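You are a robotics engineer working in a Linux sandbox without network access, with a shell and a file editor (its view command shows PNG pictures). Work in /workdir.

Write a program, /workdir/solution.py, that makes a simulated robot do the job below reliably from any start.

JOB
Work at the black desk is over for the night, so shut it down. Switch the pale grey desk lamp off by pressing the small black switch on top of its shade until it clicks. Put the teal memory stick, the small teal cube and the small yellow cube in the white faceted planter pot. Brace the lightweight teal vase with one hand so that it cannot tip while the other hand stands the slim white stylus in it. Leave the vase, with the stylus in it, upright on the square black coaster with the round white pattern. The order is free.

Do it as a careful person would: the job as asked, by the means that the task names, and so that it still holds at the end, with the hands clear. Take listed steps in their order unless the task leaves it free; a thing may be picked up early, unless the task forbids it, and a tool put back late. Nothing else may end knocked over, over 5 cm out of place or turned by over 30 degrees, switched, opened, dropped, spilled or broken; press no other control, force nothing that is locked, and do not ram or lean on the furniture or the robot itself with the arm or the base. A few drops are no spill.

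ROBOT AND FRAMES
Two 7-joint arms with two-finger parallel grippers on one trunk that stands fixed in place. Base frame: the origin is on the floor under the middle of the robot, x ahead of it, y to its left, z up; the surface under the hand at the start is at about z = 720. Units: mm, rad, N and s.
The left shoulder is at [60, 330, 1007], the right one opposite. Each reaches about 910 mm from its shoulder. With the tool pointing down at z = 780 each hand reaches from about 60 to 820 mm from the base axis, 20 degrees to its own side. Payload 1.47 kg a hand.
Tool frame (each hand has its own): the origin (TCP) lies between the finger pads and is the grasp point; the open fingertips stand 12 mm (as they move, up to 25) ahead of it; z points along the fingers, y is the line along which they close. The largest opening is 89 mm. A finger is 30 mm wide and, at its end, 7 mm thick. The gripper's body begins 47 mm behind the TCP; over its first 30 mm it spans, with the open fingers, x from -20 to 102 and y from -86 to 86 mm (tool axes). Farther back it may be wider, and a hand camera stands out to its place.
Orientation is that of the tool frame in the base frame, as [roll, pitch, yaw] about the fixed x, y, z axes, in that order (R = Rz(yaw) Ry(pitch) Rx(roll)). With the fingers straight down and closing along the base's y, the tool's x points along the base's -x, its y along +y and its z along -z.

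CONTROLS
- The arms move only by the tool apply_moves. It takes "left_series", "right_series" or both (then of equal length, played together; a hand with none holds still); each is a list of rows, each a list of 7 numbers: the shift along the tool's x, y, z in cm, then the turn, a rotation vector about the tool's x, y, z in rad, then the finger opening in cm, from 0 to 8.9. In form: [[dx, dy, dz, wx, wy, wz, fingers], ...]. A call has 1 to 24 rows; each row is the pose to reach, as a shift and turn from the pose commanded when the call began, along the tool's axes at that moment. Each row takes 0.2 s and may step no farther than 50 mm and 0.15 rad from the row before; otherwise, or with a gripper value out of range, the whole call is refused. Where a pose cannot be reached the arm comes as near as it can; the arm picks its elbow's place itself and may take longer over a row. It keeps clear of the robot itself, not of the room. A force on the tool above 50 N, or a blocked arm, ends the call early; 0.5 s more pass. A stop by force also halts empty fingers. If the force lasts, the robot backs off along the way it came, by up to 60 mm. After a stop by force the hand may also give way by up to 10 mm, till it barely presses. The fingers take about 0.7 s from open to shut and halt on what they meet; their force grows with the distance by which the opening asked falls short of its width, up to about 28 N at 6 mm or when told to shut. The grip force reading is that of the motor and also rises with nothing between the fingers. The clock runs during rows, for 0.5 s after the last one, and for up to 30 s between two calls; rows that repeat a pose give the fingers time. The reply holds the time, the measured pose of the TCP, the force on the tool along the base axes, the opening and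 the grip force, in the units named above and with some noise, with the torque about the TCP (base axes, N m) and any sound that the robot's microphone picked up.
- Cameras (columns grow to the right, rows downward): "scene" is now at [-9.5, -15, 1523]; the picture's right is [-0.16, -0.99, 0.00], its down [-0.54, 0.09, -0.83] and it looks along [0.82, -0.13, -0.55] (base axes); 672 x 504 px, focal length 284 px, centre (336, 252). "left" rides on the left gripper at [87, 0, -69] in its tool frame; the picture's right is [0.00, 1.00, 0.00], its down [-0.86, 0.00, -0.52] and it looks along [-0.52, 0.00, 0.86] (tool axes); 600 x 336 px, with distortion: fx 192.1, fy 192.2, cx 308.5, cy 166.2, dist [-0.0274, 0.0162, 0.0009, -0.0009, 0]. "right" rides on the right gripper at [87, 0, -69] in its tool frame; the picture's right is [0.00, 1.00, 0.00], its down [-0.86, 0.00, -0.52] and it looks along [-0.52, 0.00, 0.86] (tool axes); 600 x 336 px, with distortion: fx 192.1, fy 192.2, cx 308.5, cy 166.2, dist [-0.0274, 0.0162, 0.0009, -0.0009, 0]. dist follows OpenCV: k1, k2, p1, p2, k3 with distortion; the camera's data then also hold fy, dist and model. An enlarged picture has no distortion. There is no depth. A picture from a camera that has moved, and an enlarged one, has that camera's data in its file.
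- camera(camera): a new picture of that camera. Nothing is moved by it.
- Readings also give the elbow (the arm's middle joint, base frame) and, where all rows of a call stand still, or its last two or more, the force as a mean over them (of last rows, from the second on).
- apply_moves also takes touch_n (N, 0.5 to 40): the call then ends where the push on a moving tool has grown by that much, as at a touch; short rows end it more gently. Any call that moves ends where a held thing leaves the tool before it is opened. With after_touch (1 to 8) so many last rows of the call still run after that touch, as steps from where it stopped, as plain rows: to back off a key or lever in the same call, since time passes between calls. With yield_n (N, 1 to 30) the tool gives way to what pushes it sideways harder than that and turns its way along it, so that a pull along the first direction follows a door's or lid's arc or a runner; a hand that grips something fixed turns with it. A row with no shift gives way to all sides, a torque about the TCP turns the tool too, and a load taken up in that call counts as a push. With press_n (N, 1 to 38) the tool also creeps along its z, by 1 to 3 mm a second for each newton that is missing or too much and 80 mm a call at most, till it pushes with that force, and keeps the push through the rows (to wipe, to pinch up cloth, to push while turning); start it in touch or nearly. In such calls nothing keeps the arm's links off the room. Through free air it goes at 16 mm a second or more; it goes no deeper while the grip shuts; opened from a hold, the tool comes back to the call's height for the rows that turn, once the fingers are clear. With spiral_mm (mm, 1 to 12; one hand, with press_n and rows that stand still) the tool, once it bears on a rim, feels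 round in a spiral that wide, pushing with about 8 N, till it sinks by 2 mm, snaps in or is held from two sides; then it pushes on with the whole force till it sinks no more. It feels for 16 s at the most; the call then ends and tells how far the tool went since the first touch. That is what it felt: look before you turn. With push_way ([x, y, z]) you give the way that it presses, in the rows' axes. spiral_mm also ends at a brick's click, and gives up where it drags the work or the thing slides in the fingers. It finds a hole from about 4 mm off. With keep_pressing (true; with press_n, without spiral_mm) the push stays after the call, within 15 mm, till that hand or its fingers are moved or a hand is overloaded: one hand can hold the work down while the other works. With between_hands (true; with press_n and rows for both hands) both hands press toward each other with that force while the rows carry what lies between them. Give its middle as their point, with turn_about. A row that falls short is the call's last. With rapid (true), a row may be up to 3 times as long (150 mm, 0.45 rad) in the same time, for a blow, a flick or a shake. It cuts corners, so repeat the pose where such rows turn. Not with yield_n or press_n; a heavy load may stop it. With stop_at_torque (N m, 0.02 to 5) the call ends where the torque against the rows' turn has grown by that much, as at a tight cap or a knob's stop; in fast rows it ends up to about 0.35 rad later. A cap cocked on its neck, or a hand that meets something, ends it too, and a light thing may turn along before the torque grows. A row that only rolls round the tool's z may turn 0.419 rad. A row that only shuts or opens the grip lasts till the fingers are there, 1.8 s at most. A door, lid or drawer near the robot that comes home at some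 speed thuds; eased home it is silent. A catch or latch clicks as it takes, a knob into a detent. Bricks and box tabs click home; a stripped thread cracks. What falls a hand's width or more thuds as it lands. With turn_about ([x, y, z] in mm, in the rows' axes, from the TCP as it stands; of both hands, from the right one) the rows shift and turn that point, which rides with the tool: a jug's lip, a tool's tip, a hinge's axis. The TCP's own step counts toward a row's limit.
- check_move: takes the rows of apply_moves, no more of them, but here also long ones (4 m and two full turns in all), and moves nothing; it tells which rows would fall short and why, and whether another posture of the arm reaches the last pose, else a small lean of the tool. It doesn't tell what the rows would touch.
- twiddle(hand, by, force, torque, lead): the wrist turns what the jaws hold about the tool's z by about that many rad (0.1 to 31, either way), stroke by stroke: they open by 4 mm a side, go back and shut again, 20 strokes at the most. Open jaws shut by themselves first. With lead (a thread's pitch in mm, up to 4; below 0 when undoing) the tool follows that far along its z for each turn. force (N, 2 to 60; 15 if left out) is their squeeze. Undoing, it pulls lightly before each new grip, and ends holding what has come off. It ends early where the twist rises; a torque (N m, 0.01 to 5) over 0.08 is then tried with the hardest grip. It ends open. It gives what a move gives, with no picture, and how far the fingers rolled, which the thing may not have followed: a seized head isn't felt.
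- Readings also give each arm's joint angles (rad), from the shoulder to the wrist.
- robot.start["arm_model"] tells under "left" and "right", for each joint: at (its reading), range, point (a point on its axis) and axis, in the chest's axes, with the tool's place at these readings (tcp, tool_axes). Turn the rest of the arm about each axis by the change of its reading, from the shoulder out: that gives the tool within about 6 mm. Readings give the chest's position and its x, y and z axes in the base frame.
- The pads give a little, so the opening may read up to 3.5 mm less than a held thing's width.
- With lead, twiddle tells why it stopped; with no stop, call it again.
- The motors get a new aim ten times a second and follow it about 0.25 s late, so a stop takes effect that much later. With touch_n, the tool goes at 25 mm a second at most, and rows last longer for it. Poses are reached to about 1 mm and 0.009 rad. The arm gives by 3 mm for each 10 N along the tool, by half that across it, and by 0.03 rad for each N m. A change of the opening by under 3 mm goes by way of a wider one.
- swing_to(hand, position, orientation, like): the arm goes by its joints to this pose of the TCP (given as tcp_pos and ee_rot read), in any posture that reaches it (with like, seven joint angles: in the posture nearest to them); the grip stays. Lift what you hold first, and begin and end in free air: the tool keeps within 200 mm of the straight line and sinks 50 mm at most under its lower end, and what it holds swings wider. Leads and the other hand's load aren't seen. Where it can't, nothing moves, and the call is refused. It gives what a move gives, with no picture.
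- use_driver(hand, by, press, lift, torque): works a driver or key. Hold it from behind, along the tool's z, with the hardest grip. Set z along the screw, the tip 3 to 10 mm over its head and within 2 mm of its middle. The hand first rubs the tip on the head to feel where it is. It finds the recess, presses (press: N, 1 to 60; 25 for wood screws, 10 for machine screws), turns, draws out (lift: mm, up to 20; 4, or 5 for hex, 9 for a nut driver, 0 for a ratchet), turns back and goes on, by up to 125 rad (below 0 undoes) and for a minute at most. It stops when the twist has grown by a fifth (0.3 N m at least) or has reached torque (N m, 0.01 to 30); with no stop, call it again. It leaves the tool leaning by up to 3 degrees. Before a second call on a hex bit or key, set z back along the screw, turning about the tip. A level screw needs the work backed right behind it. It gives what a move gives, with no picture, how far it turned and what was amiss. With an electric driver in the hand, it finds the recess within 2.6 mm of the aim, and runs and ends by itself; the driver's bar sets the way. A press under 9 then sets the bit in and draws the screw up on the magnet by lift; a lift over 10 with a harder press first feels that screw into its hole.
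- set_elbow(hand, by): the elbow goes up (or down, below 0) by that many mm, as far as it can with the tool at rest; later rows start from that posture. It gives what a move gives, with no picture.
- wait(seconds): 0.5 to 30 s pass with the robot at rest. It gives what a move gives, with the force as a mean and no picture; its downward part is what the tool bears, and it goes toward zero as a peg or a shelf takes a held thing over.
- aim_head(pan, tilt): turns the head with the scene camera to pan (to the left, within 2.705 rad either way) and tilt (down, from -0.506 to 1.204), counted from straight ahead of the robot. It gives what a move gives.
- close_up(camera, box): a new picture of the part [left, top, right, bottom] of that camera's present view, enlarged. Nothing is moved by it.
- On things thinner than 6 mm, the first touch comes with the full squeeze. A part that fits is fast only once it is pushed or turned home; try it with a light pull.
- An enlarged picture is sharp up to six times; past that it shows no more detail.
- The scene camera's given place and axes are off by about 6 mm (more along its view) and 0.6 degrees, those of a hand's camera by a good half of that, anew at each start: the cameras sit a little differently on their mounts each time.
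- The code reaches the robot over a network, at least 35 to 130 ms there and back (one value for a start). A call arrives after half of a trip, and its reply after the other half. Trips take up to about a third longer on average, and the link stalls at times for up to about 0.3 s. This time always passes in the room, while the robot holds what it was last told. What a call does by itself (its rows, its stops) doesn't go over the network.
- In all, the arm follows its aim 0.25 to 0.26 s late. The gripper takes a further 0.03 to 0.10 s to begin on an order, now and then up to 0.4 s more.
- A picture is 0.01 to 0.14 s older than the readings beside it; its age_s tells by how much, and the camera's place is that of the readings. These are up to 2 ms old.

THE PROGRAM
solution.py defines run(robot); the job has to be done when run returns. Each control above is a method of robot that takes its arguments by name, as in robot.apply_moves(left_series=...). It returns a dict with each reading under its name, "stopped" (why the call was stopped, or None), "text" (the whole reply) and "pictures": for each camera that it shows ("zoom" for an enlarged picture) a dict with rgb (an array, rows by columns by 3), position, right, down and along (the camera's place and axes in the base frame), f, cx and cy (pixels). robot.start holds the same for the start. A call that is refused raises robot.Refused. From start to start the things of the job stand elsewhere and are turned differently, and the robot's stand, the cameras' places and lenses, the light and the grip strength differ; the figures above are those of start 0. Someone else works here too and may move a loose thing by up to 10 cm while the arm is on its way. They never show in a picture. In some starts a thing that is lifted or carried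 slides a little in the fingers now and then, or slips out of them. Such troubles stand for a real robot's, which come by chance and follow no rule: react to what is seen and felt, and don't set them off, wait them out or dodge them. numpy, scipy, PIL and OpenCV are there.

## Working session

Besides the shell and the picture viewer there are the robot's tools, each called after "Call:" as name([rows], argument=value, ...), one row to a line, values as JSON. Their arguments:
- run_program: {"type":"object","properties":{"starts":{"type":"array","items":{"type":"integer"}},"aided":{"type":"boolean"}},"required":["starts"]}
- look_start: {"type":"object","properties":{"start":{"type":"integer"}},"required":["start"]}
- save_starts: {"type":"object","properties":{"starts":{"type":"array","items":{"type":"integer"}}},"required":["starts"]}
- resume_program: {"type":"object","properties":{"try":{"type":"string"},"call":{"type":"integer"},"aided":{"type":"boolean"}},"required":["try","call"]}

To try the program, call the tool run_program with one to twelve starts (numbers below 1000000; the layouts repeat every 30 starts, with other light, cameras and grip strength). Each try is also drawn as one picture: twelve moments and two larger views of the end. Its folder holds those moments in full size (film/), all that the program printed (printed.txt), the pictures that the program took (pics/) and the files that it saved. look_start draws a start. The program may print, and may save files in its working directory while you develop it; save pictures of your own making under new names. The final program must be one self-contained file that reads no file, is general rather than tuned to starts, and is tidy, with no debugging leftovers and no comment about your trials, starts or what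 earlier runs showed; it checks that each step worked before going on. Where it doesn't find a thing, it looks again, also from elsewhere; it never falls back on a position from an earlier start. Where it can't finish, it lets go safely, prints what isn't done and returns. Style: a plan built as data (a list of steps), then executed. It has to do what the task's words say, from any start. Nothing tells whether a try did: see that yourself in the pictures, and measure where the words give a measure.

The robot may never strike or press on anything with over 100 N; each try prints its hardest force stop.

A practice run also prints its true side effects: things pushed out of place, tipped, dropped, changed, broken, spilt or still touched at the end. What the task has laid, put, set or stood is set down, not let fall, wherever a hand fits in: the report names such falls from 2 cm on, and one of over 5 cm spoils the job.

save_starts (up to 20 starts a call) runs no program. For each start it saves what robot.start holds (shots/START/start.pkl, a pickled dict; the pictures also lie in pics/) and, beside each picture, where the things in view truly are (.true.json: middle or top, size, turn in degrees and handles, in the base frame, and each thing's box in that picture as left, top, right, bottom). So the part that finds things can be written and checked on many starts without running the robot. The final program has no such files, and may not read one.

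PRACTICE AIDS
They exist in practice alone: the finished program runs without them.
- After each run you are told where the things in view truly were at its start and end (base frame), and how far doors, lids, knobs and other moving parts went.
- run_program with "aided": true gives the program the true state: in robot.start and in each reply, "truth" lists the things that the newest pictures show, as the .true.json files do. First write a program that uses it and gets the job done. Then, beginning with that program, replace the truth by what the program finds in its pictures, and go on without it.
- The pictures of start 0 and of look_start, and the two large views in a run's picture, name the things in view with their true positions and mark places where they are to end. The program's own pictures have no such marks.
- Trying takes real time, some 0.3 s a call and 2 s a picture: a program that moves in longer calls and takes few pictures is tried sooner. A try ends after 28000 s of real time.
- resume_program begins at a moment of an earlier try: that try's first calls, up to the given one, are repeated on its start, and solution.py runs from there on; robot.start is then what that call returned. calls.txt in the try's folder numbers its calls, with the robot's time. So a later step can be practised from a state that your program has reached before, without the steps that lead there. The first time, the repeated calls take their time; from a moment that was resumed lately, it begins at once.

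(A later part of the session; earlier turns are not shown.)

View /tmp/all298.png

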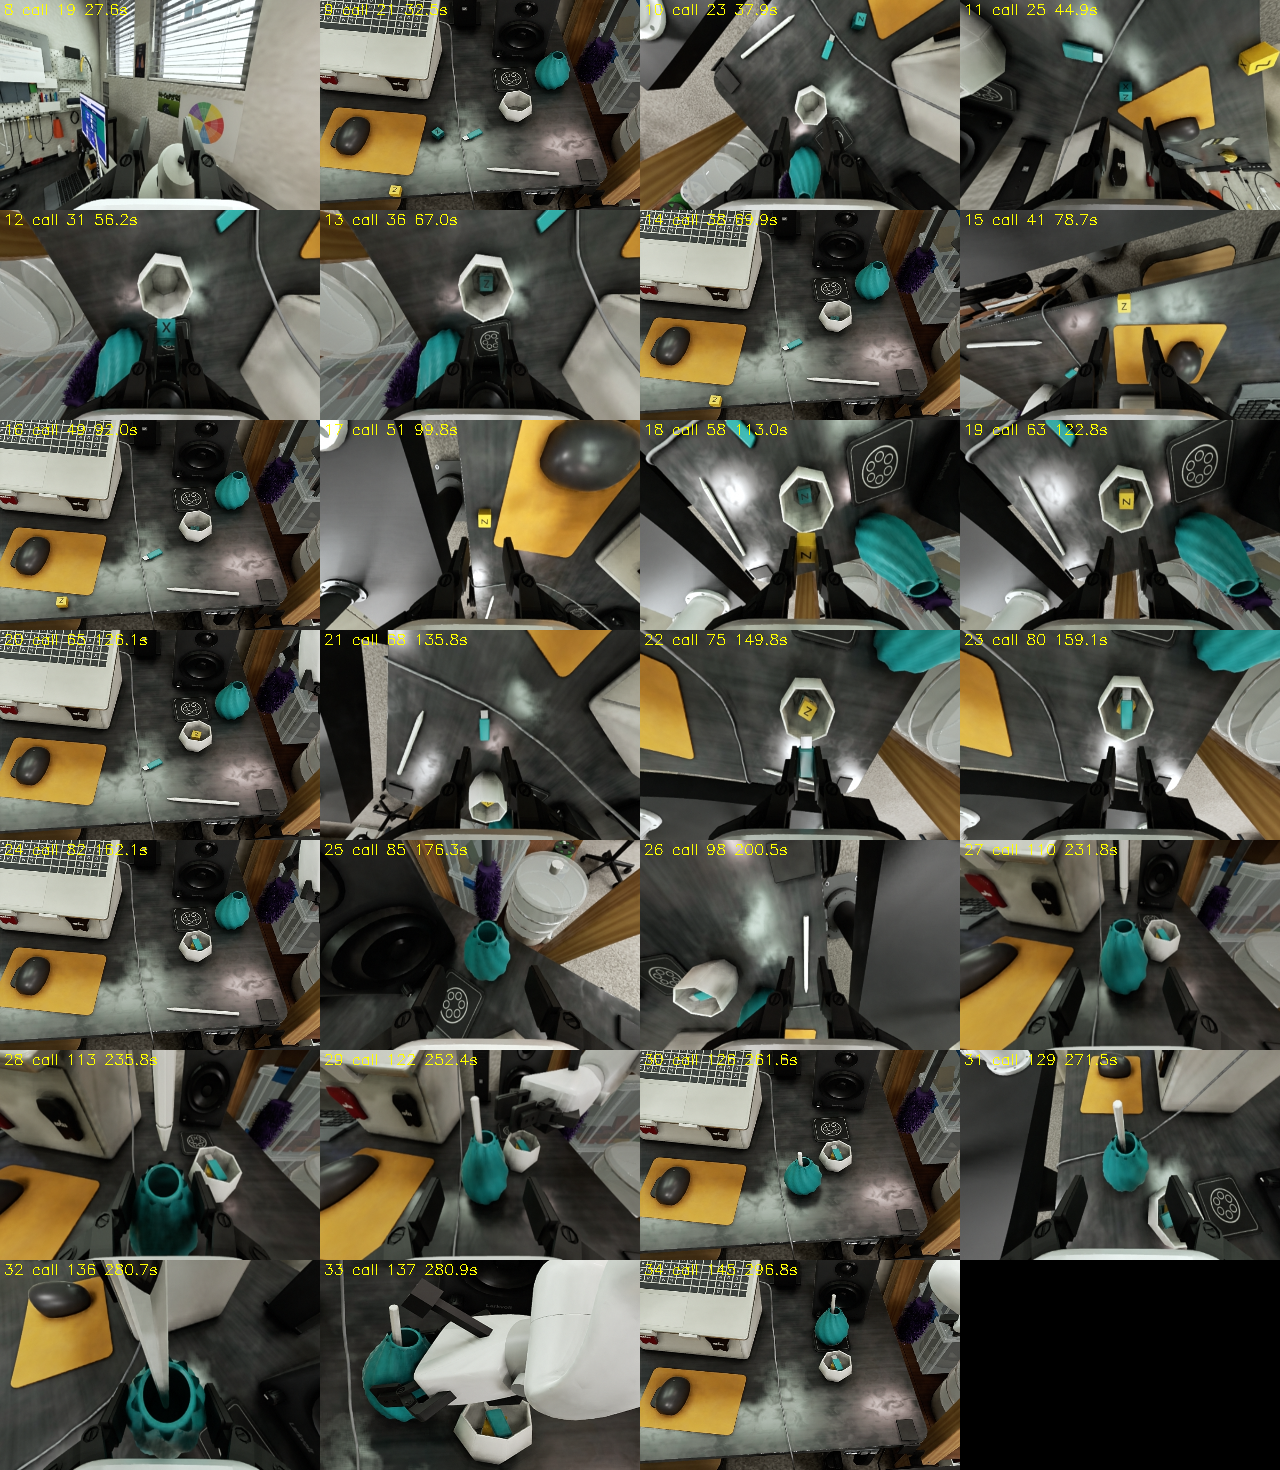

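View /tmp/all284.png

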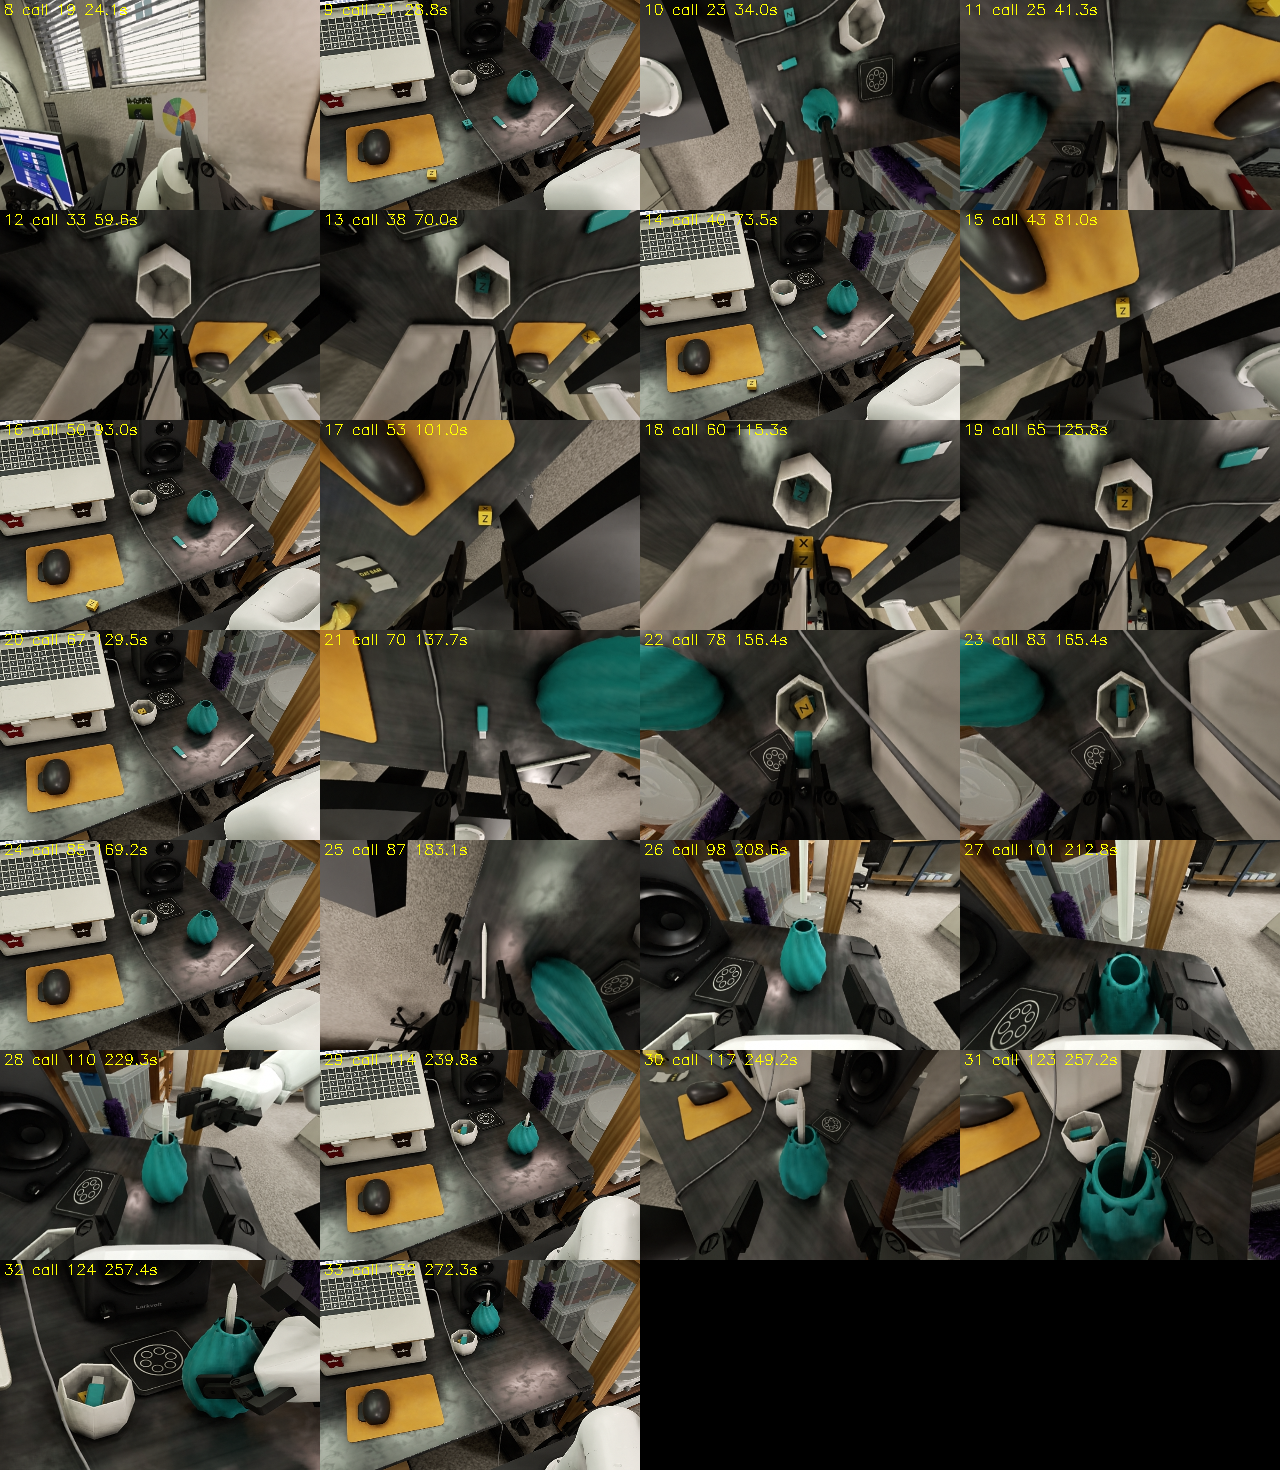

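```bash
cd /workdir && wc -l src/*.py && ls dev && cat src/30*.py | head -420
```

```text
   164 src/10_geometry.py
   234 src/20_arm.py
   143 src/25_route.py
    80 src/30_room.py
    79 src/40_view.py
   218 src/45_finding.py
   133 src/50_body.py
   259 src/55_watcher.py
   688 src/60_skills.py
    55 src/70_plan.py
  2053 total
allpics.py
c4.py
cc2.py
data.py
fake.py
hand.py
k0.py
k1.py
lg.sh
links.py
mkres.py
near.py
o30.py
offline.py
p1.py
p2.py
p3.py
p4.py
p5.py
p6.py
p7.py
p_cmp.py
p_log.py
p_noise.py
p_res.py
p_tilt.py
p_truth.py
pics.py
post.py
sub.py
util.py
v1.py
v2.py
v3.py
v4.py
v5.py
verify.py
w1.py
w10.py
w11.py
w12.py
w13.py
w2.py
w3.py
w4.py
w5.py
w6.py
w7.py
w8.py
w9.py
why.py
x1.py
x2.py
x3.py
x4.py


# ---------------------------------------------------------------- the room

# The furniture, with some margin, in the desk's own frame: origin under its front right corner,
# x towards the wall, y to the left. Where that frame lies is measured from the pictures.
DESK_TOP = block((0, 800), (0, 1700), (600, DESK_Z))
FURNITURE = {
    "wall": block((790, 900), (-1500, 2000), (0, 2400)),
    "bench": block((25, 800), (-1600, -92), (0, 1075)),
    "things on the bench": block((70, 800), (-1600, -120), (1000, 1112)),
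    "printer": block((190, 800), (-1600, -260), (1000, 1650)),
    "print head": block((400, 620), (-300, -100), (1230, 1650)),
    "jug": block((30, 300), (-700, -400), (1000, 1300)),
    "duster": rod((430, -55, 600), (430, -55, 1060), 60),
    "laptop": block((242, 504), (364, 738), (932, 966), yaw=-12, pitch=-25),
    "laptop stand": block((320, 560), (388, 696), (700, 925), yaw=-12),
    "laptop lid": block((458, 500), (340, 716), (990, 1265), yaw=-12),
    "monitor": block((400, 700), (680, 1400), (700, 1450)),
    "keyboard": block((290, 520), (780, 1400), (700, 765)),
    "mouse": rod((182, 606, 700), (182, 606, 772), 65),
    "speaker": block((433, 623), (52, 224), (700, 982), yaw=-12),
    "modem": block((520, 760), (240, 340), (700, 1030), yaw=-12),
    "lamp shade": rod((545, 190, 1240), (497, 164, 1354), 100),
    "lamp cap": rod((497, 164, 1354), (466, 148, 1427), 45),
    "lamp arm": rod((520, 120, 1405), (780, 20, 1170), 35),
}
CLAMP_PLATE = block((6, 72), (29, 75), (700, 726))
UNEVEN = [CLAMP_PLATE, block((76, 266), (435, 680), (700, 723), yaw=-11)]
# The laptop's lead lies across the desk and then rises to the laptop; its true course is traced in the pictures.
LEAD_RADIUS, LEAD_GIVE = 2.0, 20.0
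LEAD = beads(8, (0, 323, 722), (160, 335, 722), (205, 337, 735), (280, 338, 815), (352, 344, 958))[:, :3]
PAD_PLACE, PAD_YAW = np.array([171.0, 557.0, DESK_Z]), radians(-101.2)
WORK_AREA = np.array([(x, y, DESK_Z) for x in (-20, 260, 540) for y in (-10, 300, 610)])
WORK_MIDDLE = np.array([170.0, 230.0, DESK_Z])
SEARCH_POINTS = np.array([(x, y, DESK_Z) for x, y in ((330, 240), (120, 330), (120, 120), (330, 110), (100, 480))])
SWITCH_PLACE, SWITCH_AXIS = np.array([470.0, 148.0, 1423.0]), unit([0.36, 0.21, -0.91])
LAMPLIT_WALL, UNLIT_WALL = (np.array([(795, y, z) for y in range(-30, 400, 10) for z in range(low, low + 120, 10)])
                            for low in (1150, 1380))


# ---------------------------------------------------------------- the things of the job

CUBE_EDGE, STYLUS_HALF, STYLUS_RADIUS = 22.0, 83.0, 4.5
PLANTER_HEIGHT, VASE_HEIGHT, COASTER_HEIGHT = 65.0, 120.0, 4.0
VASE_PROFILE = [(0, 30), (10, 36.5), (20, 41), (30, 44), (42, 45.5), (55, 44), (70, 40), (85, 34), (100, 27), (120, 19)]

# Each thing's own frame stands on the desk under its middle. `sides` is how often it repeats in one turn.
Kind = namedtuple("Kind", "sides solids")
KINDS = {
    "teal cube": Kind(4, [block((-11, 11), (-11, 11), (0, CUBE_EDGE))]),
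    "yellow cube": Kind(4, [block((-11, 11), (-11, 11), (0, CUBE_EDGE))]),
    "memory stick": Kind(2, [block((-26.5, 26.5), (-9, 9), (0, 8))]),
    "stylus": Kind(2, [block((-STYLUS_HALF, STYLUS_HALF), (-STYLUS_RADIUS, STYLUS_RADIUS), (0, 2 * STYLUS_RADIUS))]),
    "planter": Kind(360, [rod((0, 0, 0), (0, 0, PLANTER_HEIGHT), 44)]),
    "vase": Kind(360, [rod((0, 0, 0), (0, 0, z), r) for z, r in ((70, 45), (95, 37), (VASE_HEIGHT, 27))]),
    "coaster": Kind(360, [block((-50, 50), (-50, 50), (0, COASTER_HEIGHT))]),
}
TALL = ("vase", "planter")
BULKY = (*TALL, "coaster")
STYLUS_IN_VASE = rod((0, 0, VASE_HEIGHT), (0, 0, 172), 22)


class Thing:
    def __init__(self, name, foot, yaw=0.0):
        self.name, self.foot, self.yaw = name, np.array(foot, float), yaw
        self.frame = pose(about(UP, yaw), foot)

    def solids(self):
        return [solid.moved(self.frame) for solid in KINDS[self.name].solids]

    def spine(self):
        """Points along the middle of a small thing."""
        solid, = self.solids()
        return solid.middle + np.linspace(-1, 1, 21)[:, None] * solid.rotation[:, 0] * (solid.half[0] - solid.half[1])

    def change_since(self, before):
        """The least motion that brings the thing from where it was to where it is."""
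        turn = wrapped(self.yaw - before.yaw, 2 * math.pi / KINDS[self.name].sides)
        return pose(about(UP, turn), self.foot) @ pose(np.eye(3), -before.foot)
```

```bash
cd /workdir && ls runs/033_start298 runs/033_start298/pics | head -100; ls shots | head -50
```

```text
runs/033_start298:
calls.txt
film
film.png
pics
printed.txt
solution.py

runs/033_start298/pics:
000_left.json
000_left.png
000_right.json
000_right.png
000_scene.json
000_scene.png
001_left.json
001_left.png
002_right.json
002_right.png
004_scene.json
004_scene.png
005_zoom.json
005_zoom.png
010_right.json
010_right.png
013_right.json
013_right.png
016_right.json
016_right.png
023_right.json
023_right.png
025_zoom.json
025_zoom.png
028_right.json
028_right.png
031_right.json
031_right.png
039_right.json
039_right.png
045_right.json
045_right.png
048_zoom.json
048_zoom.png
052_right.json
052_right.png
062_zoom.json
062_zoom.png
065_right.json
065_right.png
074_right.json
074_right.png
080_right.json
080_right.png
083_zoom.json
083_zoom.png
087_right.json
087_right.png
095_right.json
095_right.png
101_right.json
101_right.png
104_zoom.json
104_zoom.png
108_right.json
108_right.png
123_right.json
123_right.png
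138_left.json
138_left.png
141_left.json
141_left.png
151_left.json
151_left.png
156_zoom.json
156_zoom.png
160_right.json
160_right.png
167_right.json
167_right.png
168_zoom.json
168_zoom.png
177_zoom.json
177_zoom.png
0
1
10
11
12
13
14
15
16
17
18
19
2
20
21
22
23
24
25
26
27
28
29
3
4
5
6
7
8
9
```

```bash
cd /workdir && cat src/40_view.py src/45_finding.py
```

```text
# ---------------------------------------------------------------- pictures

# How strongly a pixel has each tint; a step of one is a clear difference.
TINTS = {
    "teal": lambda r, g, b: 7 * (np.minimum(g, b) - r) / (np.maximum(g, b) + 40),
    "yellow": lambda r, g, b: 7 * np.maximum(np.minimum(2 * g - r - b, 2 * (r - b)), 0) / (r + 40),
    "orange": lambda r, g, b: 6 * (r - b) / (r + 40),
    "white": lambda r, g, b: 4 * np.log(np.minimum(np.minimum(r, g), b) + 25),
    "light": lambda r, g, b: 4 * np.log((r + g + b) / 3 + 25),
    "black": lambda r, g, b: -6 * np.log((r + g + b) / 3 + 5),
}


class View:
    """A picture, freed of distortion, with its camera's data; `offset` corrects the camera's place."""

    def __init__(self, picture, offset=0.0):
        self.rgb = np.asarray(picture["rgb"], np.float32)
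        self.position = np.array(picture["position"], float) + offset
        self.axes = np.array([picture["right"], picture["down"], picture["along"]], float)
        self.focal = np.array([picture["f"], picture.get("fy", picture["f"])])
        self.centre = np.array([picture["cx"], picture["cy"]]) - 0.5
        self.size = np.array(self.rgb.shape[1::-1])
        self.shown = np.ones(self.rgb.shape[:2], np.float32)
        self.tints = {}
        if picture.get("dist") is not None:
            lens = np.array([[self.focal[0], 0, self.centre[0]], [0, self.focal[1], self.centre[1]], [0, 0, 1]])
            self.rgb, self.shown = (cv2.undistort(layer, lens, np.array(picture["dist"], float))
                                    for layer in (self.rgb, self.shown))

    def pixels(self, points):
        local = (np.asarray(points, float) - self.position) @ self.axes.T
        return local[..., :2] / np.maximum(local[..., 2:], 1) * self.focal + self.centre

    def ray(self, pixel):
        return unit(np.append((pixel - self.centre) / self.focal, 1) @ self.axes)

    def scale(self, point):
        """Pixels to the millimetre at a point."""
        return self.focal[0] / max((point - self.position) @ self.axes[2], 30)

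    def box(self, points):
        """The part of the picture that holds the points, as close_up takes it."""
        pixels = self.pixels(points)
        corners = np.clip([np.floor(pixels.min(0)), np.ceil(pixels.max(0))], 0, self.size)
        return [int(value) for value in corners.ravel()]

    def tint(self, name, blur=0.7):
        if (name, blur) not in self.tints:
            plain = TINTS[name](*np.moveaxis(cv2.GaussianBlur(self.rgb, (0, 0), 0.5), -1, 0))
            self.tints[name, blur] = cv2.GaussianBlur(plain, (0, 0), blur)
        return self.tints[name, blur]

    def read(self, layer, pixels):
        """A layer's values at these pixels; NaN where the picture does not show them."""
        where = np.clip(pixels, -9, 9999).reshape(-1, pixels.shape[-2], 2).astype(np.float32)
        values, shown = (cv2.remap(one, where, None, cv2.INTER_LINEAR) for one in (layer, self.shown))
        return np.where(shown > 0.99, values, np.nan).reshape(pixels.shape[:-1])

    def without(self, *clouds):
        """The same view, less what the hull of each cloud of points covers."""
        view = copy.copy(self)
        view.shown = self.shown.copy()
        for cloud in clouds:
            hull = cv2.convexHull(np.clip(self.pixels(cloud), -9999, 9999).round().astype(np.int32))
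            cv2.fillConvexPoly(view.shown, hull, 0.0)
        return view


def meeting_point(sightings):
    """Where two of the sight lines (origin, direction) meet at a fair angle, or None."""
    for (a, u), (b, v) in itertools.combinations(sightings[::-1], 2):
        if u @ v < math.cos(radians(18)):
            s, t = np.linalg.lstsq(np.column_stack([u, -v]), b - a, rcond=None)[0]
            if math.dist(a + s * u, b + t * v) < 4:
                return (a + s * u + b + t * v) / 2
    return None


# ---------------------------------------------------------------- how things look

def corners(x, y, z):
    return np.array(list(itertools.product(x, y, z)), float)


def hoops(profile, sides=20):
    """The corners of a turned shape, from its (height, radius) pairs."""
    return np.array([r * heading(2 * math.pi * k / sides) + z * UP for z, r in profile for k in range(sides)])


def rounded(half_x, half_y, radius, z):
    return (corners((radius - half_x, half_x - radius), (radius - half_y, half_y - radius), (z,))[:, None]
            + hoops([(0, radius)], 12)).reshape(-1, 3)


def slab(level, length, width, half):
    """The blob that lies within `half` of a rectangle with these half sides."""
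    off = lambda along, across: np.hypot(np.maximum(np.abs(along) - length, 0), np.maximum(np.abs(across) - width, 0))
    return Blob(level, math.hypot(length, width), half, off, np.arange(0, 180, min(57 * half / length, 15)) if length else [0])


def off_ring(along, across, radius):
    return np.abs(np.hypot(along, across) - radius)


def off_coaster_pattern(along, across):
    return np.minimum(off_ring(along, across, 27.9), np.abs(np.maximum(np.abs(along), np.abs(across)) - 42.6))


# A mark is the outline of some corners: a patch of its tint, a hole in it, or a thin line of it.
Mark = namedtuple("Mark", "form tint corners weight", defaults=[1.0])
# A blob is a thing's rough plan at some level: what lies within `half` of a figure that reaches so far from its
# middle. off(along, across) is the distance from the figure, and `yaws` are the figure's turns to try (degrees).
Blob = namedtuple("Blob", "level reach half off yaws")
# `turns` are the yaws to try, `slack` how far the blob may lie from the thing, and `least` the match that counts
# as found. `guises` holds the marks for each way that the thing may lie.
Look = namedtuple("Look", "blob turns slack least guises")

CUBE = corners((-11, 11), (-11, 11), (0, CUBE_EDGE))
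VASE = hoops(VASE_PROFILE)
PLANTER = hoops([(0, 28.5), (33, 44), (PLANTER_HEIGHT, 38.8)], 7)
STYLUS = hoops([(-STYLUS_HALF, 1), (15 - STYLUS_HALF, STYLUS_RADIUS), (STYLUS_HALF, STYLUS_RADIUS)], 8)[:, ::-1]
# The pointed and the blunt end of the stylus, each from its tip along z.
STYLUS_ENDS = [[Mark("patch", "white", hoops([(0, tip), (taper, STYLUS_RADIUS), (45, STYLUS_RADIUS)], 8))]
               for tip, taper in ((1, 15), (3.5, 1.5))]
SWITCH_MARKS = [Mark("hole", "light", corners((-4.5, 4.5), (-4.5, 4.5), (0, 4)) @ rod(0 * UP, SWITCH_AXIS, 1).rotation.T)]
# The sunk screws at the pivots of the wide open fingers, in the tool frame.
FINGER_SCREWS = [Mark("patch", "black", hoops([(0, 4.8)], 16)[:, ::-1] + (13.3, y, -33.7)) for y in (-56.1, 56.1)]
STICK_GUISES = [[Mark("patch", "teal", corners((-26.5 * end, 14.2 * end), *body)),
                 Mark("patch", "white", corners((14.2 * end, 26.5 * end), *plug), 0.4)]
                for body, plug in ((((-9.2, 9.2), (2, 5)), ((-5.5, 5.5), (2, 6))), (((-4, 4), (2, 17)), ((-2, 2), (3, 15))))
                for end in (1, -1)]
VASE_MOUTH = Mark("hole", "light", hoops([(VASE_HEIGHT, 12.7)]), 0.5)
COASTER_RING = Mark("line", "white", hoops([(COASTER_HEIGHT, 27.9)], 32))
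COASTER_BORDER = Mark("line", "white", rounded(42.6, 42.6, 6.5, COASTER_HEIGHT))
COASTER_BLOB = Blob(COASTER_HEIGHT, 60, 1.5, off_coaster_pattern, range(0, 90, 3))
LOOKS = {
    "planter": Look(Blob(PLANTER_HEIGHT, 35, 3, lambda u, v: off_ring(u, v, 35), [0.0]), range(0, 50, 10), 6, 0.55, [[
        Mark("patch", "white", PLANTER), Mark("line", "white", hoops([(PLANTER_HEIGHT, 36.8)], 7))]]),
    "vase": Look(slab(50, 0, 0, 42), (0,), 12, 0.5, [[Mark("patch", "teal", VASE), VASE_MOUTH]]),
    "coaster": Look(COASTER_BLOB, (-1, 0, 1), 3, 0.42, [[COASTER_RING, COASTER_BORDER]]),
    "covered coaster": Look(COASTER_BLOB, (-1, 0, 1), 4, 0.45, [[COASTER_BORDER]]),
    "teal cube": Look(slab(11, 0, 0, 10), range(0, 90, 15), 5, 0.6, [[Mark("patch", "teal", CUBE)]]),
    "yellow cube": Look(slab(11, 0, 0, 10), range(0, 90, 15), 5, 0.5,
                        [[Mark("patch", "yellow", CUBE)], [Mark("patch", "yellow", CUBE[1::2]), Mark("patch", "orange", CUBE, 1.5)]]),
    "memory stick": Look(slab(4, 12, 0, 7), (-10, 0, 10), 8, 0.6, STICK_GUISES),
    "stylus": Look(slab(4, 78, 0, 3.5), (-1, 0, 1), 4, 0.75,
                   [[Mark("patch", "white", STYLUS * (end, 1, 1) + STYLUS_RADIUS * UP)] for end in (1, -1)]),
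    "mouse pad": Look(slab(2, 102, 75, 20), (-5, 0, 5), 16, 0.7, [[Mark("patch", "orange", rounded(122.5, 95, 12, 2))]]),
}


# ---------------------------------------------------------------- finding things

COMPASS = np.array([heading(angle)[:2] for angle in np.radians(np.arange(1, 360, 7.5))])


def outlines(pixels, count=64):
    """Points spread evenly round the hull of each set of pixels (n, m, 2), and the outward normals there."""
    rows = np.arange(len(pixels))[:, None]
    hull = pixels[rows, (pixels @ COMPASS.T).argmax(1)]
    hull = np.concatenate([hull, hull[:, :1]], axis=1)
    along = np.cumsum(np.linalg.norm(np.diff(hull, axis=1, prepend=hull[:, :1]), axis=2) + 1e-6, axis=1)
    along = (along / along[:, -1:] + 2 * rows).ravel()
    points, ahead = (np.stack([np.interp((np.arange(count) + share) / count + 2 * rows, along, hull[..., k].ravel())
                               for k in (0, 1)], axis=-1) for share in (0.49, 0.51))
    return points, unit(ahead - points + 1e-12)[..., ::-1] * (1, -1)


def match(view, marks, frames, reach=1.5):
    """How well the marks fit the picture, up to 1, at each of the frames; `reach` is the fit's slack in pixels."""
    total = 0.0
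    for form, tint, points, weight in marks:
        on, outward = outlines(view.pixels(points @ frames[:, :3, :3].transpose(0, 2, 1) + frames[:, None, :3, 3]))
        layer, step = view.tint(tint, reach / 2), outward * (reach + (form == "line"))
        inner, outer = view.read(layer, on - step), view.read(layer, on + step)
        if form == "line":
            contrast = 1.5 * (view.read(layer, on) - np.maximum(inner, outer) / 2 - (inner + outer) / 4)
        else:
            contrast = inner - outer if form == "patch" else outer - inner
        seen = np.mean(np.isfinite(contrast), axis=1)
        total += weight * np.nansum(np.tanh(contrast), axis=1) / contrast.shape[1] / np.maximum(0.3 + 0.7 * seen, 0.6)
    return total / sum(mark.weight for mark in marks)


def settle(view, marks, frames_at, guesses, steps, slack):
    """Slides the marks from the best of the guesses to where they fit best; gives the match and the settings.

    frames_at turns rows of settings into frames; `steps` are the settings' changes for about a millimetre."""
    guesses = np.array(guesses, float)
    moves = np.array(list(itertools.product(*[(0, -step, step) if step else (0,) for step in steps])))
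    scale = view.scale(frames_at(guesses)[0, :3, 3])
    stride = slack / 2
    guesses = guesses[np.argsort(-match(view, marks, frames_at(guesses), max(round(slack * scale / 2), 1.5)))[:6]]
    tries = (guesses[:, None] + stride * moves).reshape(-1, len(steps))
    for _ in range(40):
        reach = max(round(stride * scale * 1.5) / 1.5, 1.5)
        scores = match(view, marks, frames_at(tries), reach)
        if scores.argmax() == 0:
            if stride < 0.3:
                break
            stride /= 2
        tries = tries[scores.argmax()] + stride * moves
    return scores.max(), tries[0]


def best_fit(fits):
    return max(fits, key=lambda fit: fit[0], default=(0.0, None))


def standing_frames(settings):
    """Frames on the desk from rows of x, y, yaw and seeming size, which takes up a camera's error along its view."""
    frames = frames_of(settings[:, 2:3] * UP, settings[:, :3] * (1, 1, 0) + DESK_Z * UP)
    frames[:, :3, :3] *= np.clip(settings[:, 3], 0.93, 1.07)[:, None, None]
    return frames


def blob_places(view, look, middle, radius, allowed, count=4):
    """The likeliest places (x, y, yaw) of a thing within so far of `middle`, by its rough plan."""
    level, reach, half, off_figure, yaws = look.blob
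    cell, rim = max(half / 5, 1.5), max(half / 2, 4)
    extent = math.ceil((reach + half + 1.5 * rim) / cell)
    offsets = np.arange(-extent - radius // cell, extent + radius // cell + 1) * cell
    plan = at_height(middle, DESK_Z + level) + np.stack(np.meshgrid(offsets, offsets, [0], indexing="ij"), axis=-1)[:, :, 0]
    layer = view.read(view.tint(look.guises[0][0].tint), view.pixels(plan))
    if np.isnan(layer).all():
        return []
    layer = np.nan_to_num(layer, nan=np.nanpercentile(layer, 30)).astype(np.float32)
    u, v = np.mgrid[-extent:extent + 1, -extent:extent + 1] * cell
    yaws, responses = np.radians(yaws), []
    for yaw in yaws:
        off = off_figure(u * math.cos(yaw) + v * math.sin(yaw), v * math.cos(yaw) - u * math.sin(yaw))
        inner, outer = off <= half, np.abs(off - half - rim) <= rim / 2
        responses.append(cv2.filter2D(layer, -1, (inner / inner.sum() - outer / outer.sum()).astype(np.float32)))
    best = np.max(responses, axis=0)[extent:-extent, extent:-extent]
    i, j = np.nonzero(best == ndimage.maximum_filter(best, size=int((half + 10) / cell) * 2 + 1))
    order = np.argsort(-best[i, j])[:60]
    i, j = i[order] + extent, j[order] + extent
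    good = allowed(plan[i, j])
    return [(*plan[a, b, :2], yaws[np.argmax([one[a, b] for one in responses])]) for a, b in zip(i[good], j[good])][:count]


def dimness(view, points):
    """How much darker the picture is at the points than at its palest; this tells the grey lead from the stylus."""
    layer = view.tint("white")
    values = view.read(layer, view.pixels(points))
    return max(np.percentile(layer, 97) - np.nanmedian(values), 0) if np.isfinite(values).any() else 0.0


def fit_thing(view, name, place):
    """Fits a thing's marks near a rough place (x, y, yaw); gives the match and the thing."""
    look = LOOKS[name]
    guesses = [(*place[:2], place[2] + radians(turn), 1.0) for turn in look.turns]
    steps = (1, 1, (len(look.turns) > 1) / np.abs(look.guises[0][-1].corners[:, 0]).max(), 0.012 * (name in BULKY))
    score, (x, y, yaw, _) = best_fit(settle(view, marks, standing_frames, guesses, steps, look.slack) for marks in look.guises)
    thing = Thing(name, (x, y, DESK_Z), yaw)
    if name == "stylus":
        score -= 0.3 * dimness(view, carry(thing.frame, beads(STYLUS_RADIUS, (-60, 0, 5), (60, 0, 5))[:, :3]))
    return score, thing


def find_thing(view, name, middle, radius, allowed):
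    """The best fit of a thing within so far of `middle`, at places that are allowed; gives the match and the thing."""
    return best_fit(fit_thing(view, name, place) for place in blob_places(view, LOOKS[name], middle, radius, allowed))


def confirm_thing(view, last):
    """The best fit of a thing within a few millimetres of its last place; gives the match and the thing."""
    shifts = np.mgrid[-8:9:2, -8:9:2].reshape(2, -1).T
    frames = standing_frames(np.array([(*last.foot[:2] + shift, last.yaw, 1) for shift in shifts]))
    scores = np.max([match(view, marks, frames) for marks in LOOKS[last.name].guises], axis=0) - np.hypot(*shifts.T) / 150
    return scores.max(), Thing(last.name, frames[scores.argmax(), :3, 3], last.yaw)


def trace_lead(view, lead, across, slack, watched=True):
    """The lead's points, moved sideways to the smooth course on which the picture shows a thin line.

    Points that are not `watched` are not looked for and only follow the others."""
    shifts = np.arange(-slack, slack + 1.0)
    points = lead[:, None] + shifts[:, None] * across
    pixels, layer = view.pixels(points), view.tint("light", 0.4)
    step = view.pixels(points + across) - pixels
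    side = unit(step) * np.clip(3.5 * np.linalg.norm(step, axis=2, keepdims=True), 2.5, 9)
    on, left, right = (view.read(layer, pixels + k * side) for k in (0, -1, 1))
    line = np.maximum(on - np.maximum(left, right), (np.minimum(left, right) - on) / 1.5)
    costs = 0.003 * np.abs(shifts) - np.nan_to_num(np.tanh(3 * np.maximum(line, 0))) * np.reshape(watched, (-1, 1))
    total, origins = costs[-1] + np.abs(shifts) / 10, []
    for row in costs[-2::-1]:
        choices = total + 0.025 * (shifts[:, None] - shifts) ** 2
        origins.append(choices.argmin(1))
        total = row + choices.min(1)
    course = [total.argmin()]
    for origin in origins[::-1]:
        course.append(origin[course[-1]])
    return points[np.arange(len(lead)), course]
```

```bash
cd /workdir && cat src/50_body.py src/55_watcher.py
```

```text
# ---------------------------------------------------------------- moving

TRAVEL_OPENING = 40.0
OTHER = {"left": "right", "right": "left"}


class Body:
    """The robot with its newest readings, and motions that keep clear of what is known of the room."""

    def __init__(self, robot):
        self.robot, self.readings = robot, dict(robot.start)
        self.arms = {hand: Arm(hand, robot.start) for hand in ("left", "right")}
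        self.openings = {hand: WIDE_OPEN for hand in self.arms}
        self.loads = {hand: None for hand in self.arms}
        self.desk_frame, self.lead, self.lead_give = np.eye(4), LEAD, LEAD_GIVE
        self.things, self.at_rest = {}, False
        # The small things that left the hand at their vessel, and those of them that were then seen in it.
        self.offered, self.stowed = set(), set()

    def call(self, name, **arguments):
        try:
            reply = getattr(self.robot, name)(**arguments)
        except self.robot.Refused as refusal:
            raise Setback(f"{name} was refused: {refusal}") from refusal
        self.readings.update(reply)
        return reply

    def tool(self, hand):
        rotation = Rotation.from_euler("xyz", self.readings[hand + "_ee_rot"]).as_matrix()
        return pose(rotation, self.readings[hand + "_tcp_pos"])

    def joints(self, hand):
        return np.array(self.readings[hand + "_joint angles"])

    def width(self, hand):
        return self.readings[hand + "_opening"]

    def in_room(self, solids):
        return [solid.moved(self.desk_frame) for solid in solids]

    def obstacles(self, without=()):
        solids = TRUNK + self.in_room(solid for name, solid in FURNITURE.items() if name not in without)
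        solids += [solid for name, thing in self.things.items() if name not in without for solid in thing.solids()]
        if "stylus" in self.offered and "vase" in self.things and "vase" not in without:
            solids.append(STYLUS_IN_VASE.moved(self.things["vase"].frame))
        return solids

    def space(self, hand, opening=None, without=(), other_at=None):
        """The hand's surroundings, less the named things; the other arm stands as now, or at all of other_at."""
        other = OTHER[hand]
        postures = [self.joints(other)] if other_at is None else other_at
        balls = [self.arms[other].balls(posture[None], self.width(other), None if k else self.loads[other])
                 for k, posture in enumerate(postures)]
        other_balls = np.vstack([middles[0] for middles, _ in balls]), np.concatenate([radii for _, radii in balls])
        hanging = self.lead[self.lead[:, 2] > DESK_Z + 14]
        knots = hanging[np.linspace(0, len(hanging) - 1, 5).astype(int)]
        return Space(self.arms[hand], opening or max(self.width(hand), self.openings[hand]), self.loads[hand],
                     DESK_TOP.moved(self.desk_frame), self.obstacles(without), other_balls,
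                     [rod(a, b, 2 * LEAD_RADIUS) for a, b in zip(knots, knots[1:])], self.lead_give)

    def fits(self, hand, space, way):
        """Whether the arm, from the posture that it has now, can follow the way."""
        return space.rate(self.joints(hand)[None], np.array([[self.tool(hand), *way[1:]]]), leap=1.3)[0][0] > LEAST_GAP - 6

    def is_at(self, hand, goal):
        distance, angle = span(self.tool(hand), goal)
        return distance < 8 and angle < 0.06

    def reach(self, hand, ways, costs=0.0, work=None):
        """Chooses one of the tool ways, goes to its first pose, and gives its index.

        The ways are judged in the space `work`, the route there among all that is known."""
        opening = min(self.openings[hand], TRAVEL_OPENING)
        if opening and abs(self.width(hand) - opening) > 4:
            self.grip(hand, opening)
        ways, costs, work = np.array(ways), np.zeros(len(ways)) + costs, work or self.space(hand)
        options = work.rank(self.joints(hand), ways, costs)
        if not options:
            raise NoRoom(f"the {hand} arm has no room for it")
        for _ in range(4):
            now = self.joints(hand)
            route = Router(self.space(hand).excuse(now), work, ways, costs, options).search(now)
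            if route is NO_ROUTE:
                break
            if all(self.follow(hand, leg) for leg in route.legs[:-1]):
                self.follow(hand, route.legs[-1])
                if self.is_at(hand, ways[route.index, 0]) and self.fits(hand, work, ways[route.index]):
                    return route.index
        raise NoRoom(f"the {hand} arm finds no free way")

    def follow(self, hand, leg):
        """Goes one leg of a route, and tells whether the arm has come to stand as foreseen."""
        if leg.poses is None:
            self.call("swing_to", hand=hand, position=list(self.readings[hand + "_tcp_pos"]),
                      orientation=list(self.readings[hand + "_ee_rot"]), like=leg.posture.tolist())
        elif stop := self.glide(hand, *leg.poses)["stopped"]:
            raise Setback(f"the {hand} hand was stopped on its way: {stop}")
        return np.abs(self.joints(hand) - leg.posture).max() < 0.25 and (leg.poses is None or self.is_at(hand, leg.poses[-1]))

    def play(self, hand, poses, **options):
        """One row for each pose, in as few calls as may be; ends at a stop, or where a call falls short."""
        self.at_rest = False
        for k in range(0, len(poses), 24):
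            part = np.array(poses[k:k + 24])
            rows = [[*(step[:3, 3] / 10).tolist(), *Rotation.from_matrix(step[:3, :3]).as_rotvec().tolist(),
                     self.openings[hand] / 10] for step in np.linalg.inv(self.tool(hand)) @ part]
            reply = self.call("apply_moves", **{hand + "_series": rows}, **options)
            distance, angle = span(self.tool(hand), part[-1])
            if reply["stopped"] or distance > 8 or angle > 0.02:
                break
        return reply

    def glide(self, hand, *goals, pace=40.0, **options):
        """Moves evenly through the goals, at most `pace` mm a row, and gives the reply."""
        keys = [self.tool(hand), *goals]
        lengths = [max(distance / pace, angle / 0.13, 1e-6) for distance, angle in map(span, keys, keys[1:])]
        marks = np.concatenate([[0], np.cumsum(lengths)])
        rows = np.interp(np.linspace(0, marks[-1], math.ceil(marks[-1]) + 1)[1:], marks, np.arange(len(keys)))
        legs = np.minimum(rows.astype(int), len(goals) - 1)
        return self.play(hand, [blend(keys[k], keys[k + 1], [r - k])[0] for k, r in zip(legs, rows)], **options)

    def move(self, hand, *goals, pace=40.0):
        """A glide that has to arrive."""
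        reply = self.glide(hand, *goals, pace=pace)
        if reply["stopped"] or not self.is_at(hand, goals[-1]):
            raise Setback(f"the {hand} hand did not arrive: {reply['stopped']}")

    def grip(self, hand, opening):
        self.openings[hand] = float(np.clip(opening, 0, WIDE_OPEN))
        self.play(hand, [self.tool(hand)])
        return self.width(hand)


# ---------------------------------------------------------------- looking

Hold = namedtuple("Hold", "name frame least")
STRAY = 130.0


def silhouette(name, foot, with_stylus=False):
    """Clouds of points whose hulls cover a tall thing in any picture."""
    clouds = [(VASE if name == "vase" else hoops([(0, 30), (33, 44), (PLANTER_HEIGHT, 39)])) * 1.05 + foot]
    return clouds + [hoops([(VASE_HEIGHT, 13), (170, 26)]) + foot] * with_stylus


class Watcher(Body):
    """What the robot learns from its cameras."""

    def __init__(self, robot):
        super().__init__(robot)
        self.held = {hand: None for hand in self.arms}
        self.head = View(robot.start["pictures"]["scene"])
        self.camera_errors = {camera: np.zeros(3) for camera in ("scene", "left", "right")}
        self.lamp_off, self.head_aligned, self.last_coaster = False, False, None
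        # Where each thing was expected when a hand's camera last failed to see it.
        self.missed = {}

    def look(self, hand):
        picture = self.call("camera", camera=hand)["pictures"][hand]
        return View(picture, self.tool(hand)[:3, :3] @ self.camera_errors[hand])

    def look_closely(self, points):
        """An enlarged picture of these points from the head's camera."""
        picture = self.call("close_up", camera="scene", box=self.head.box(points))["pictures"]["zoom"]
        return View(picture, self.camera_errors["scene"])

    def turn_head(self, pan, tilt):
        self.call("aim_head", pan=float(pan), tilt=float(tilt))
        self.head = View(self.call("camera", camera="scene")["pictures"]["scene"])

    def calibrate(self, hand):
        """Learns how far the hand's camera is off from where its picture shows the fingers' screws."""
        if self.width(hand) < WIDE_OPEN - 1:
            self.grip(hand, WIDE_OPEN)
        view, tool = self.look(hand), self.tool(hand)
        guesses = np.mgrid[-9:10:1.5, -9:10:1.5, -12:13:2].reshape(3, -1).T @ view.axes @ tool[:3, :3]
        score, shift = settle(view, FINGER_SCREWS, lambda shifts: tool @ frames_of(0 * shifts, shifts), guesses, (1, 1, 1), 1)
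        if score > 0.85:
            self.camera_errors[hand] -= shift

    # ---- the desk and the lamp

    def place_desk(self, view, middle, radius):
        """Sets the desk's frame by the orange mouse pad; tells whether the picture shows that."""
        score, pad = find_thing(view, "mouse pad", middle, radius, lambda points: points[:, 0] > -200)
        if score < LOOKS["mouse pad"].least:
            return False
        turn = about(UP, wrapped(pad.yaw - PAD_YAW, math.pi))
        self.move_desk(pose(turn, pad.foot - turn @ PAD_PLACE))
        return True

    def move_desk(self, frame):
        self.desk_frame, self.lead = frame, carry(frame, LEAD)

    def get_ready(self):
        self.calibrate("left")
        self.calibrate("right")
        self.find_desk()

    def find_desk(self):
        """Finds the desk, looking round if need be, and leaves the head aimed at the work."""
        pans = [0.0, -0.7, 0.7]
        while not self.place_desk(self.head, (450, 0), 650):
            if not pans:
                raise Setback("the desk is not to be seen")
            self.turn_head(pans.pop(0), 0.75)
        sight = carry(self.desk_frame, WORK_AREA).mean(0) - self.head.position
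        self.turn_head(math.atan2(sight[1], sight[0]), math.atan2(-sight[2], math.hypot(*sight[:2])))
        pad = carry(self.desk_frame, PAD_PLACE)
        self.place_desk(self.look_closely(pad + hoops([(0, 200)])), pad, 50)

    def align_desk(self, switch):
        """Corrects the desk's frame by where the hand's camera has found the switch."""
        self.move_desk(shifted(self.desk_frame, at_height(switch - carry(self.desk_frame, SWITCH_PLACE), 0)))

    def sight_switch(self, view):
        """The sight line to the lamp's switch in a list, which is empty if the picture does not show it."""
        guess = carry(self.desk_frame, SWITCH_PLACE)
        plane = np.linalg.svd([guess - view.position])[2][1:]
        frames = lambda shifts: np.array([pose(self.desk_frame[:3, :3], place) for place in guess + shifts @ plane])
        guesses = np.mgrid[-30:31:2, -30:31:2].reshape(2, -1).T
        score, shift = settle(view, SWITCH_MARKS, frames, guesses, (1, 1), 2)
        return [(view.position, unit(guess + shift @ plane - view.position))] * bool(score > 0.7)

    def lamp_glow(self):
        """How bright the wall behind the lamp is, against the wall higher up."""
        view = self.look("right")
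        lit, unlit = (np.nanmean(view.read(view.rgb.mean(2), view.pixels(carry(self.desk_frame, wall))))
                      for wall in (LAMPLIT_WALL, UNLIT_WALL))
        return lit / unlit

    # ---- the things on the desk

    def in_sight(self, view, points):
        """Which of the points lie over the desk, with no furniture between them and the camera."""
        lines = points[:, None] + np.linspace(0, 0.9, 40)[:, None] * (view.position - points)[:, None]
        on_desk = carry(np.linalg.inv(self.desk_frame), points)[:, :2].min(1) > -10
        return on_desk & (gap_to(self.in_room(FURNITURE.values()), lines).min(1) > -15)

    def less_tall_things(self, view, but=None):
        """The view without what the vase and the planter cover, and so without what is in them."""
        return view.without(*(cloud for name in TALL if name != but and name in self.things for cloud in
                              silhouette(name, self.things[name].foot, name == "vase" and "stylus" in self.offered)))

    def less_all_things(self, view):
        solids = [solid for name, thing in self.things.items() if name not in TALL for solid in thing.solids()]
        return self.less_tall_things(view).without(*(
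            solid.middle + corners(*[(-1, 1)] * 3) * solid.half @ solid.rotation.T for solid in solids))

    def seek(self, view, name, middle, radius, avoid=()):
        """Looks for one thing in a picture, not at the places to avoid; gives the match and the thing, or None."""
        def allowed(points):
            return self.in_sight(view, points) & [all(apart(point, other) > 18 for other in avoid) for point in points]

        view = view if name == "vase" else self.less_tall_things(view, but=name)
        score, thing = find_thing(view, name, middle, radius, allowed)
        return score, thing if score >= LOOKS[name].least + 0.12 * (name in self.stowed) else None

    def seek_covered_coaster(self, view, last):
        """Looks for the coaster's border round the vase's foot; at its last place, a little of that is enough."""
        view, foot = self.less_tall_things(view), self.things["vase"].foot
        score, thing = fit_thing(view, "covered coaster", (*last.foot[:2], last.yaw))
        stayed = apart(thing.foot, last.foot) < 10 and apart(foot, last.foot) < 100
        score, thing = best_fit([((score + 0.3) * stayed, last),
                                 find_thing(view, "covered coaster", foot, 90, lambda points: self.in_sight(view, points))])
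        if score >= LOOKS["covered coaster"].least:
            self.things["coaster"] = Thing("coaster", thing.foot, thing.yaw)

    def take_in(self, view, names, middle, radius):
        """Notes where on the desk the picture shows the named things."""
        scores = {}
        for name in (name for name in (*BULKY, "stylus", "yellow cube", "teal cube", "memory stick") if name in names):
            scores[name], thing = self.seek(view, name, middle, radius)
            if thing:
                self.things[name] = thing
            else:
                del scores[name]
        teal = sorted({"teal cube", "memory stick"} & set(scores), key=scores.get)
        if len(teal) == 2 and apart(*(self.things[name].foot for name in teal)) < 18:
            _, self.things[teal[0]] = self.seek(view, teal[0], middle, radius, [self.things[teal[1]].foot])
            if not self.things[teal[0]]:
                del self.things[teal[0]], scores[teal[0]]
        self.stowed -= set(scores)
        if "stylus" in scores:
            self.offered.discard("stylus")

    def overview(self):
        area = carry(self.desk_frame, WORK_AREA)
        return self.look_closely(np.vstack([area, area + UP * VASE_HEIGHT]))

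    def survey(self, view):
        """Finds everything on the desk afresh in an overview."""
        self.last_coaster, self.things = self.things.get("coaster", self.last_coaster), {}
        self.take_in(view, KINDS, carry(self.desk_frame, WORK_AREA).mean(0), 310)
        if "vase" in self.things and "coaster" not in self.things and self.last_coaster:
            self.seek_covered_coaster(view, self.last_coaster)
        if "vase" in self.things and "stylus" in self.offered - self.stowed and self.seen_in_vase(view):
            self.stowed.add("stylus")
        self.lead = trace_lead(self.less_all_things(view), carry(self.desk_frame, LEAD), self.desk_frame[:3, 1], 70)

    def align_head(self, overview):
        """Learns how far the head's camera is off, from the things that the right hand's camera sees as well."""
        view = self.look("right")
        fits = [(thing, *self.seek(view, name, thing.foot, 35)) for name, thing in self.things.items()]
        pairs = [(thing.foot - overview.position, seen.foot - thing.foot) for thing, score, seen in fits if seen and score > 0.7]

        def misses(error):
            return np.concatenate([0.1 * error] + [(error - ray * error[2] / ray[2] - shift)[:2] for ray, shift in pairs])

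        error = optimize.least_squares(misses, np.zeros(3), loss="soft_l1", f_scale=1.5).x
        self.camera_errors["scene"] += error
        overview.position += error
        self.survey(overview)
        self.head_aligned = True

    def scan(self, hand, names):
        self.take_in(self.look(hand), names, self.tool(hand)[:3, 3], 260)

    def glance(self, hand, name):
        """Looks for a thing from near by, and notes what else is plainly no longer where it was. Gives it or None."""
        view = self.look(hand)
        held = [hold.name for hold in self.held.values() if hold]
        for other in (other for other in TALL if other in self.things and other not in (name, *held)):
            score, thing = self.seek(view, other, self.things[other].foot, STRAY)
            if score > 0.7 and apart(thing.foot, self.things[other].foot) > 12:
                self.things[other] = thing
        _, thing = self.seek(view, name, self.things[name].foot, STRAY)
        if not thing and name not in BULKY:
            score, thing = confirm_thing(self.less_tall_things(view), self.things[name])
            thing = thing if score > 0.55 * LOOKS[name].least else None
        self.things[name] = thing or self.things[name]
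        if name not in BULKY:
            near = (self.lead[:, 2] < DESK_Z + 12) & (gap_to(self.things[name].solids(), self.lead) < 60)
            self.lead = trace_lead(self.less_all_things(view), self.lead, self.desk_frame[:3, 1], 18, near)
        return thing

    def spot(self, hand, name):
        """Finds a thing again from near by. Where the head has found it anew after a miss, the head is trusted."""
        expected, missed = self.things[name].foot, self.missed.pop(name, None)
        if not self.glance(hand, name) and (missed is None or apart(missed, expected) > 10):
            self.missed[name] = expected
            raise Setback(f"the {name} is not to be seen where it was")
        return self.things[name]

    def seen_in_planter(self, name):
        """Whether the right hand's camera sees the thing's tint in the planter's mouth."""
        view, foot = self.look("right"), self.things["planter"].foot
        mouth, rim = (view.read(view.tint(LOOKS[name].guises[0][0].tint), view.pixels(foot + UP * PLANTER_HEIGHT + points))
                      for points in (hoops([(0, 30 * math.sqrt(k / 16)) for k in range(1, 16)], 48), hoops([(0, 34)])))
        return np.mean(mouth > np.nanmedian(rim) + 0.8) > 0.01

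    # ---- the stylus at the vase

    def sight_mouth(self, view):
        """Where the middle of the vase's mouth is."""
        guesses = [(*self.things["vase"].foot[:2] + shift, 0, 1) for shift in np.mgrid[-12:13:4, -12:13:4].reshape(2, -1).T]
        score, (x, y, _, _) = settle(view, [VASE_MOUTH], standing_frames, guesses, (1, 1, 0, 0.02), 3)
        return at_height((x, y) if score > 0.4 else self.things["vase"].foot, DESK_Z + VASE_HEIGHT)

    def sight_stylus(self, tip, down):
        """The vase's mouth, and the held stylus's tip and direction in the right tool's frame, by the left camera."""
        view, tool = self.look("left"), self.tool("right")
        grip = tip - down * ((tip - tip_reach(2 * STYLUS_RADIUS) * UP) @ down)

        def frames(settings):
            """From rows of the stylus's tilt in the fingers, its length below them, and a shift across them."""
            turns = Rotation.from_rotvec(settings[:, :1] * (0, 1, 0))
            upright = Rotation.from_matrix(rod(down, 0 * down, 1).rotation)
            return tool @ frames_of((turns * upright).as_rotvec(), grip + turns.apply(down) * settings[:, 1:2]
                                    + turns.apply(np.cross(down, (0, 1, 0))) * settings[:, 2:])

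        guesses = list(itertools.product(np.arange(-0.4, 0.41, 0.02), math.dist(tip, grip) + np.arange(-15, 21, 5), [0]))
        score, settings = best_fit(settle(view, marks, frames, guesses, (0.007, 1, 1), 3) for marks in STYLUS_ENDS)
        if score > 0.62:
            end = np.linalg.inv(tool) @ frames(settings[None])[0]
            tip, down = end[:3, 3], -end[:3, 2]
        return self.sight_mouth(view), tip, down

    def seen_in_vase(self, view):
        """Whether the picture shows the end of the stylus standing out of the vase's mouth."""
        foot = self.things["vase"].foot

        def frames(settings):
            """From rows of where the stylus passes the mouth and how it leans."""
            leans = unit(np.column_stack([np.clip(settings[:, 2:], -0.35, 0.35), np.ones(len(settings))]))
            mouths = foot + np.column_stack([np.clip(settings[:, :2], -14, 14), np.full(len(settings), VASE_HEIGHT)])
            return frames_of(np.cross(UP, leans), mouths + 45 * leans) @ np.diag([1, -1, -1, 1])

        guesses = list(itertools.product(*[range(-12, 13, 4)] * 2, *[(-0.25, -0.12, 0, 0.12, 0.25)] * 2))
        return settle(view, STYLUS_ENDS[1], frames, guesses, (1, 1, 0.03, 0.03), 3)[0] > 0.6
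```

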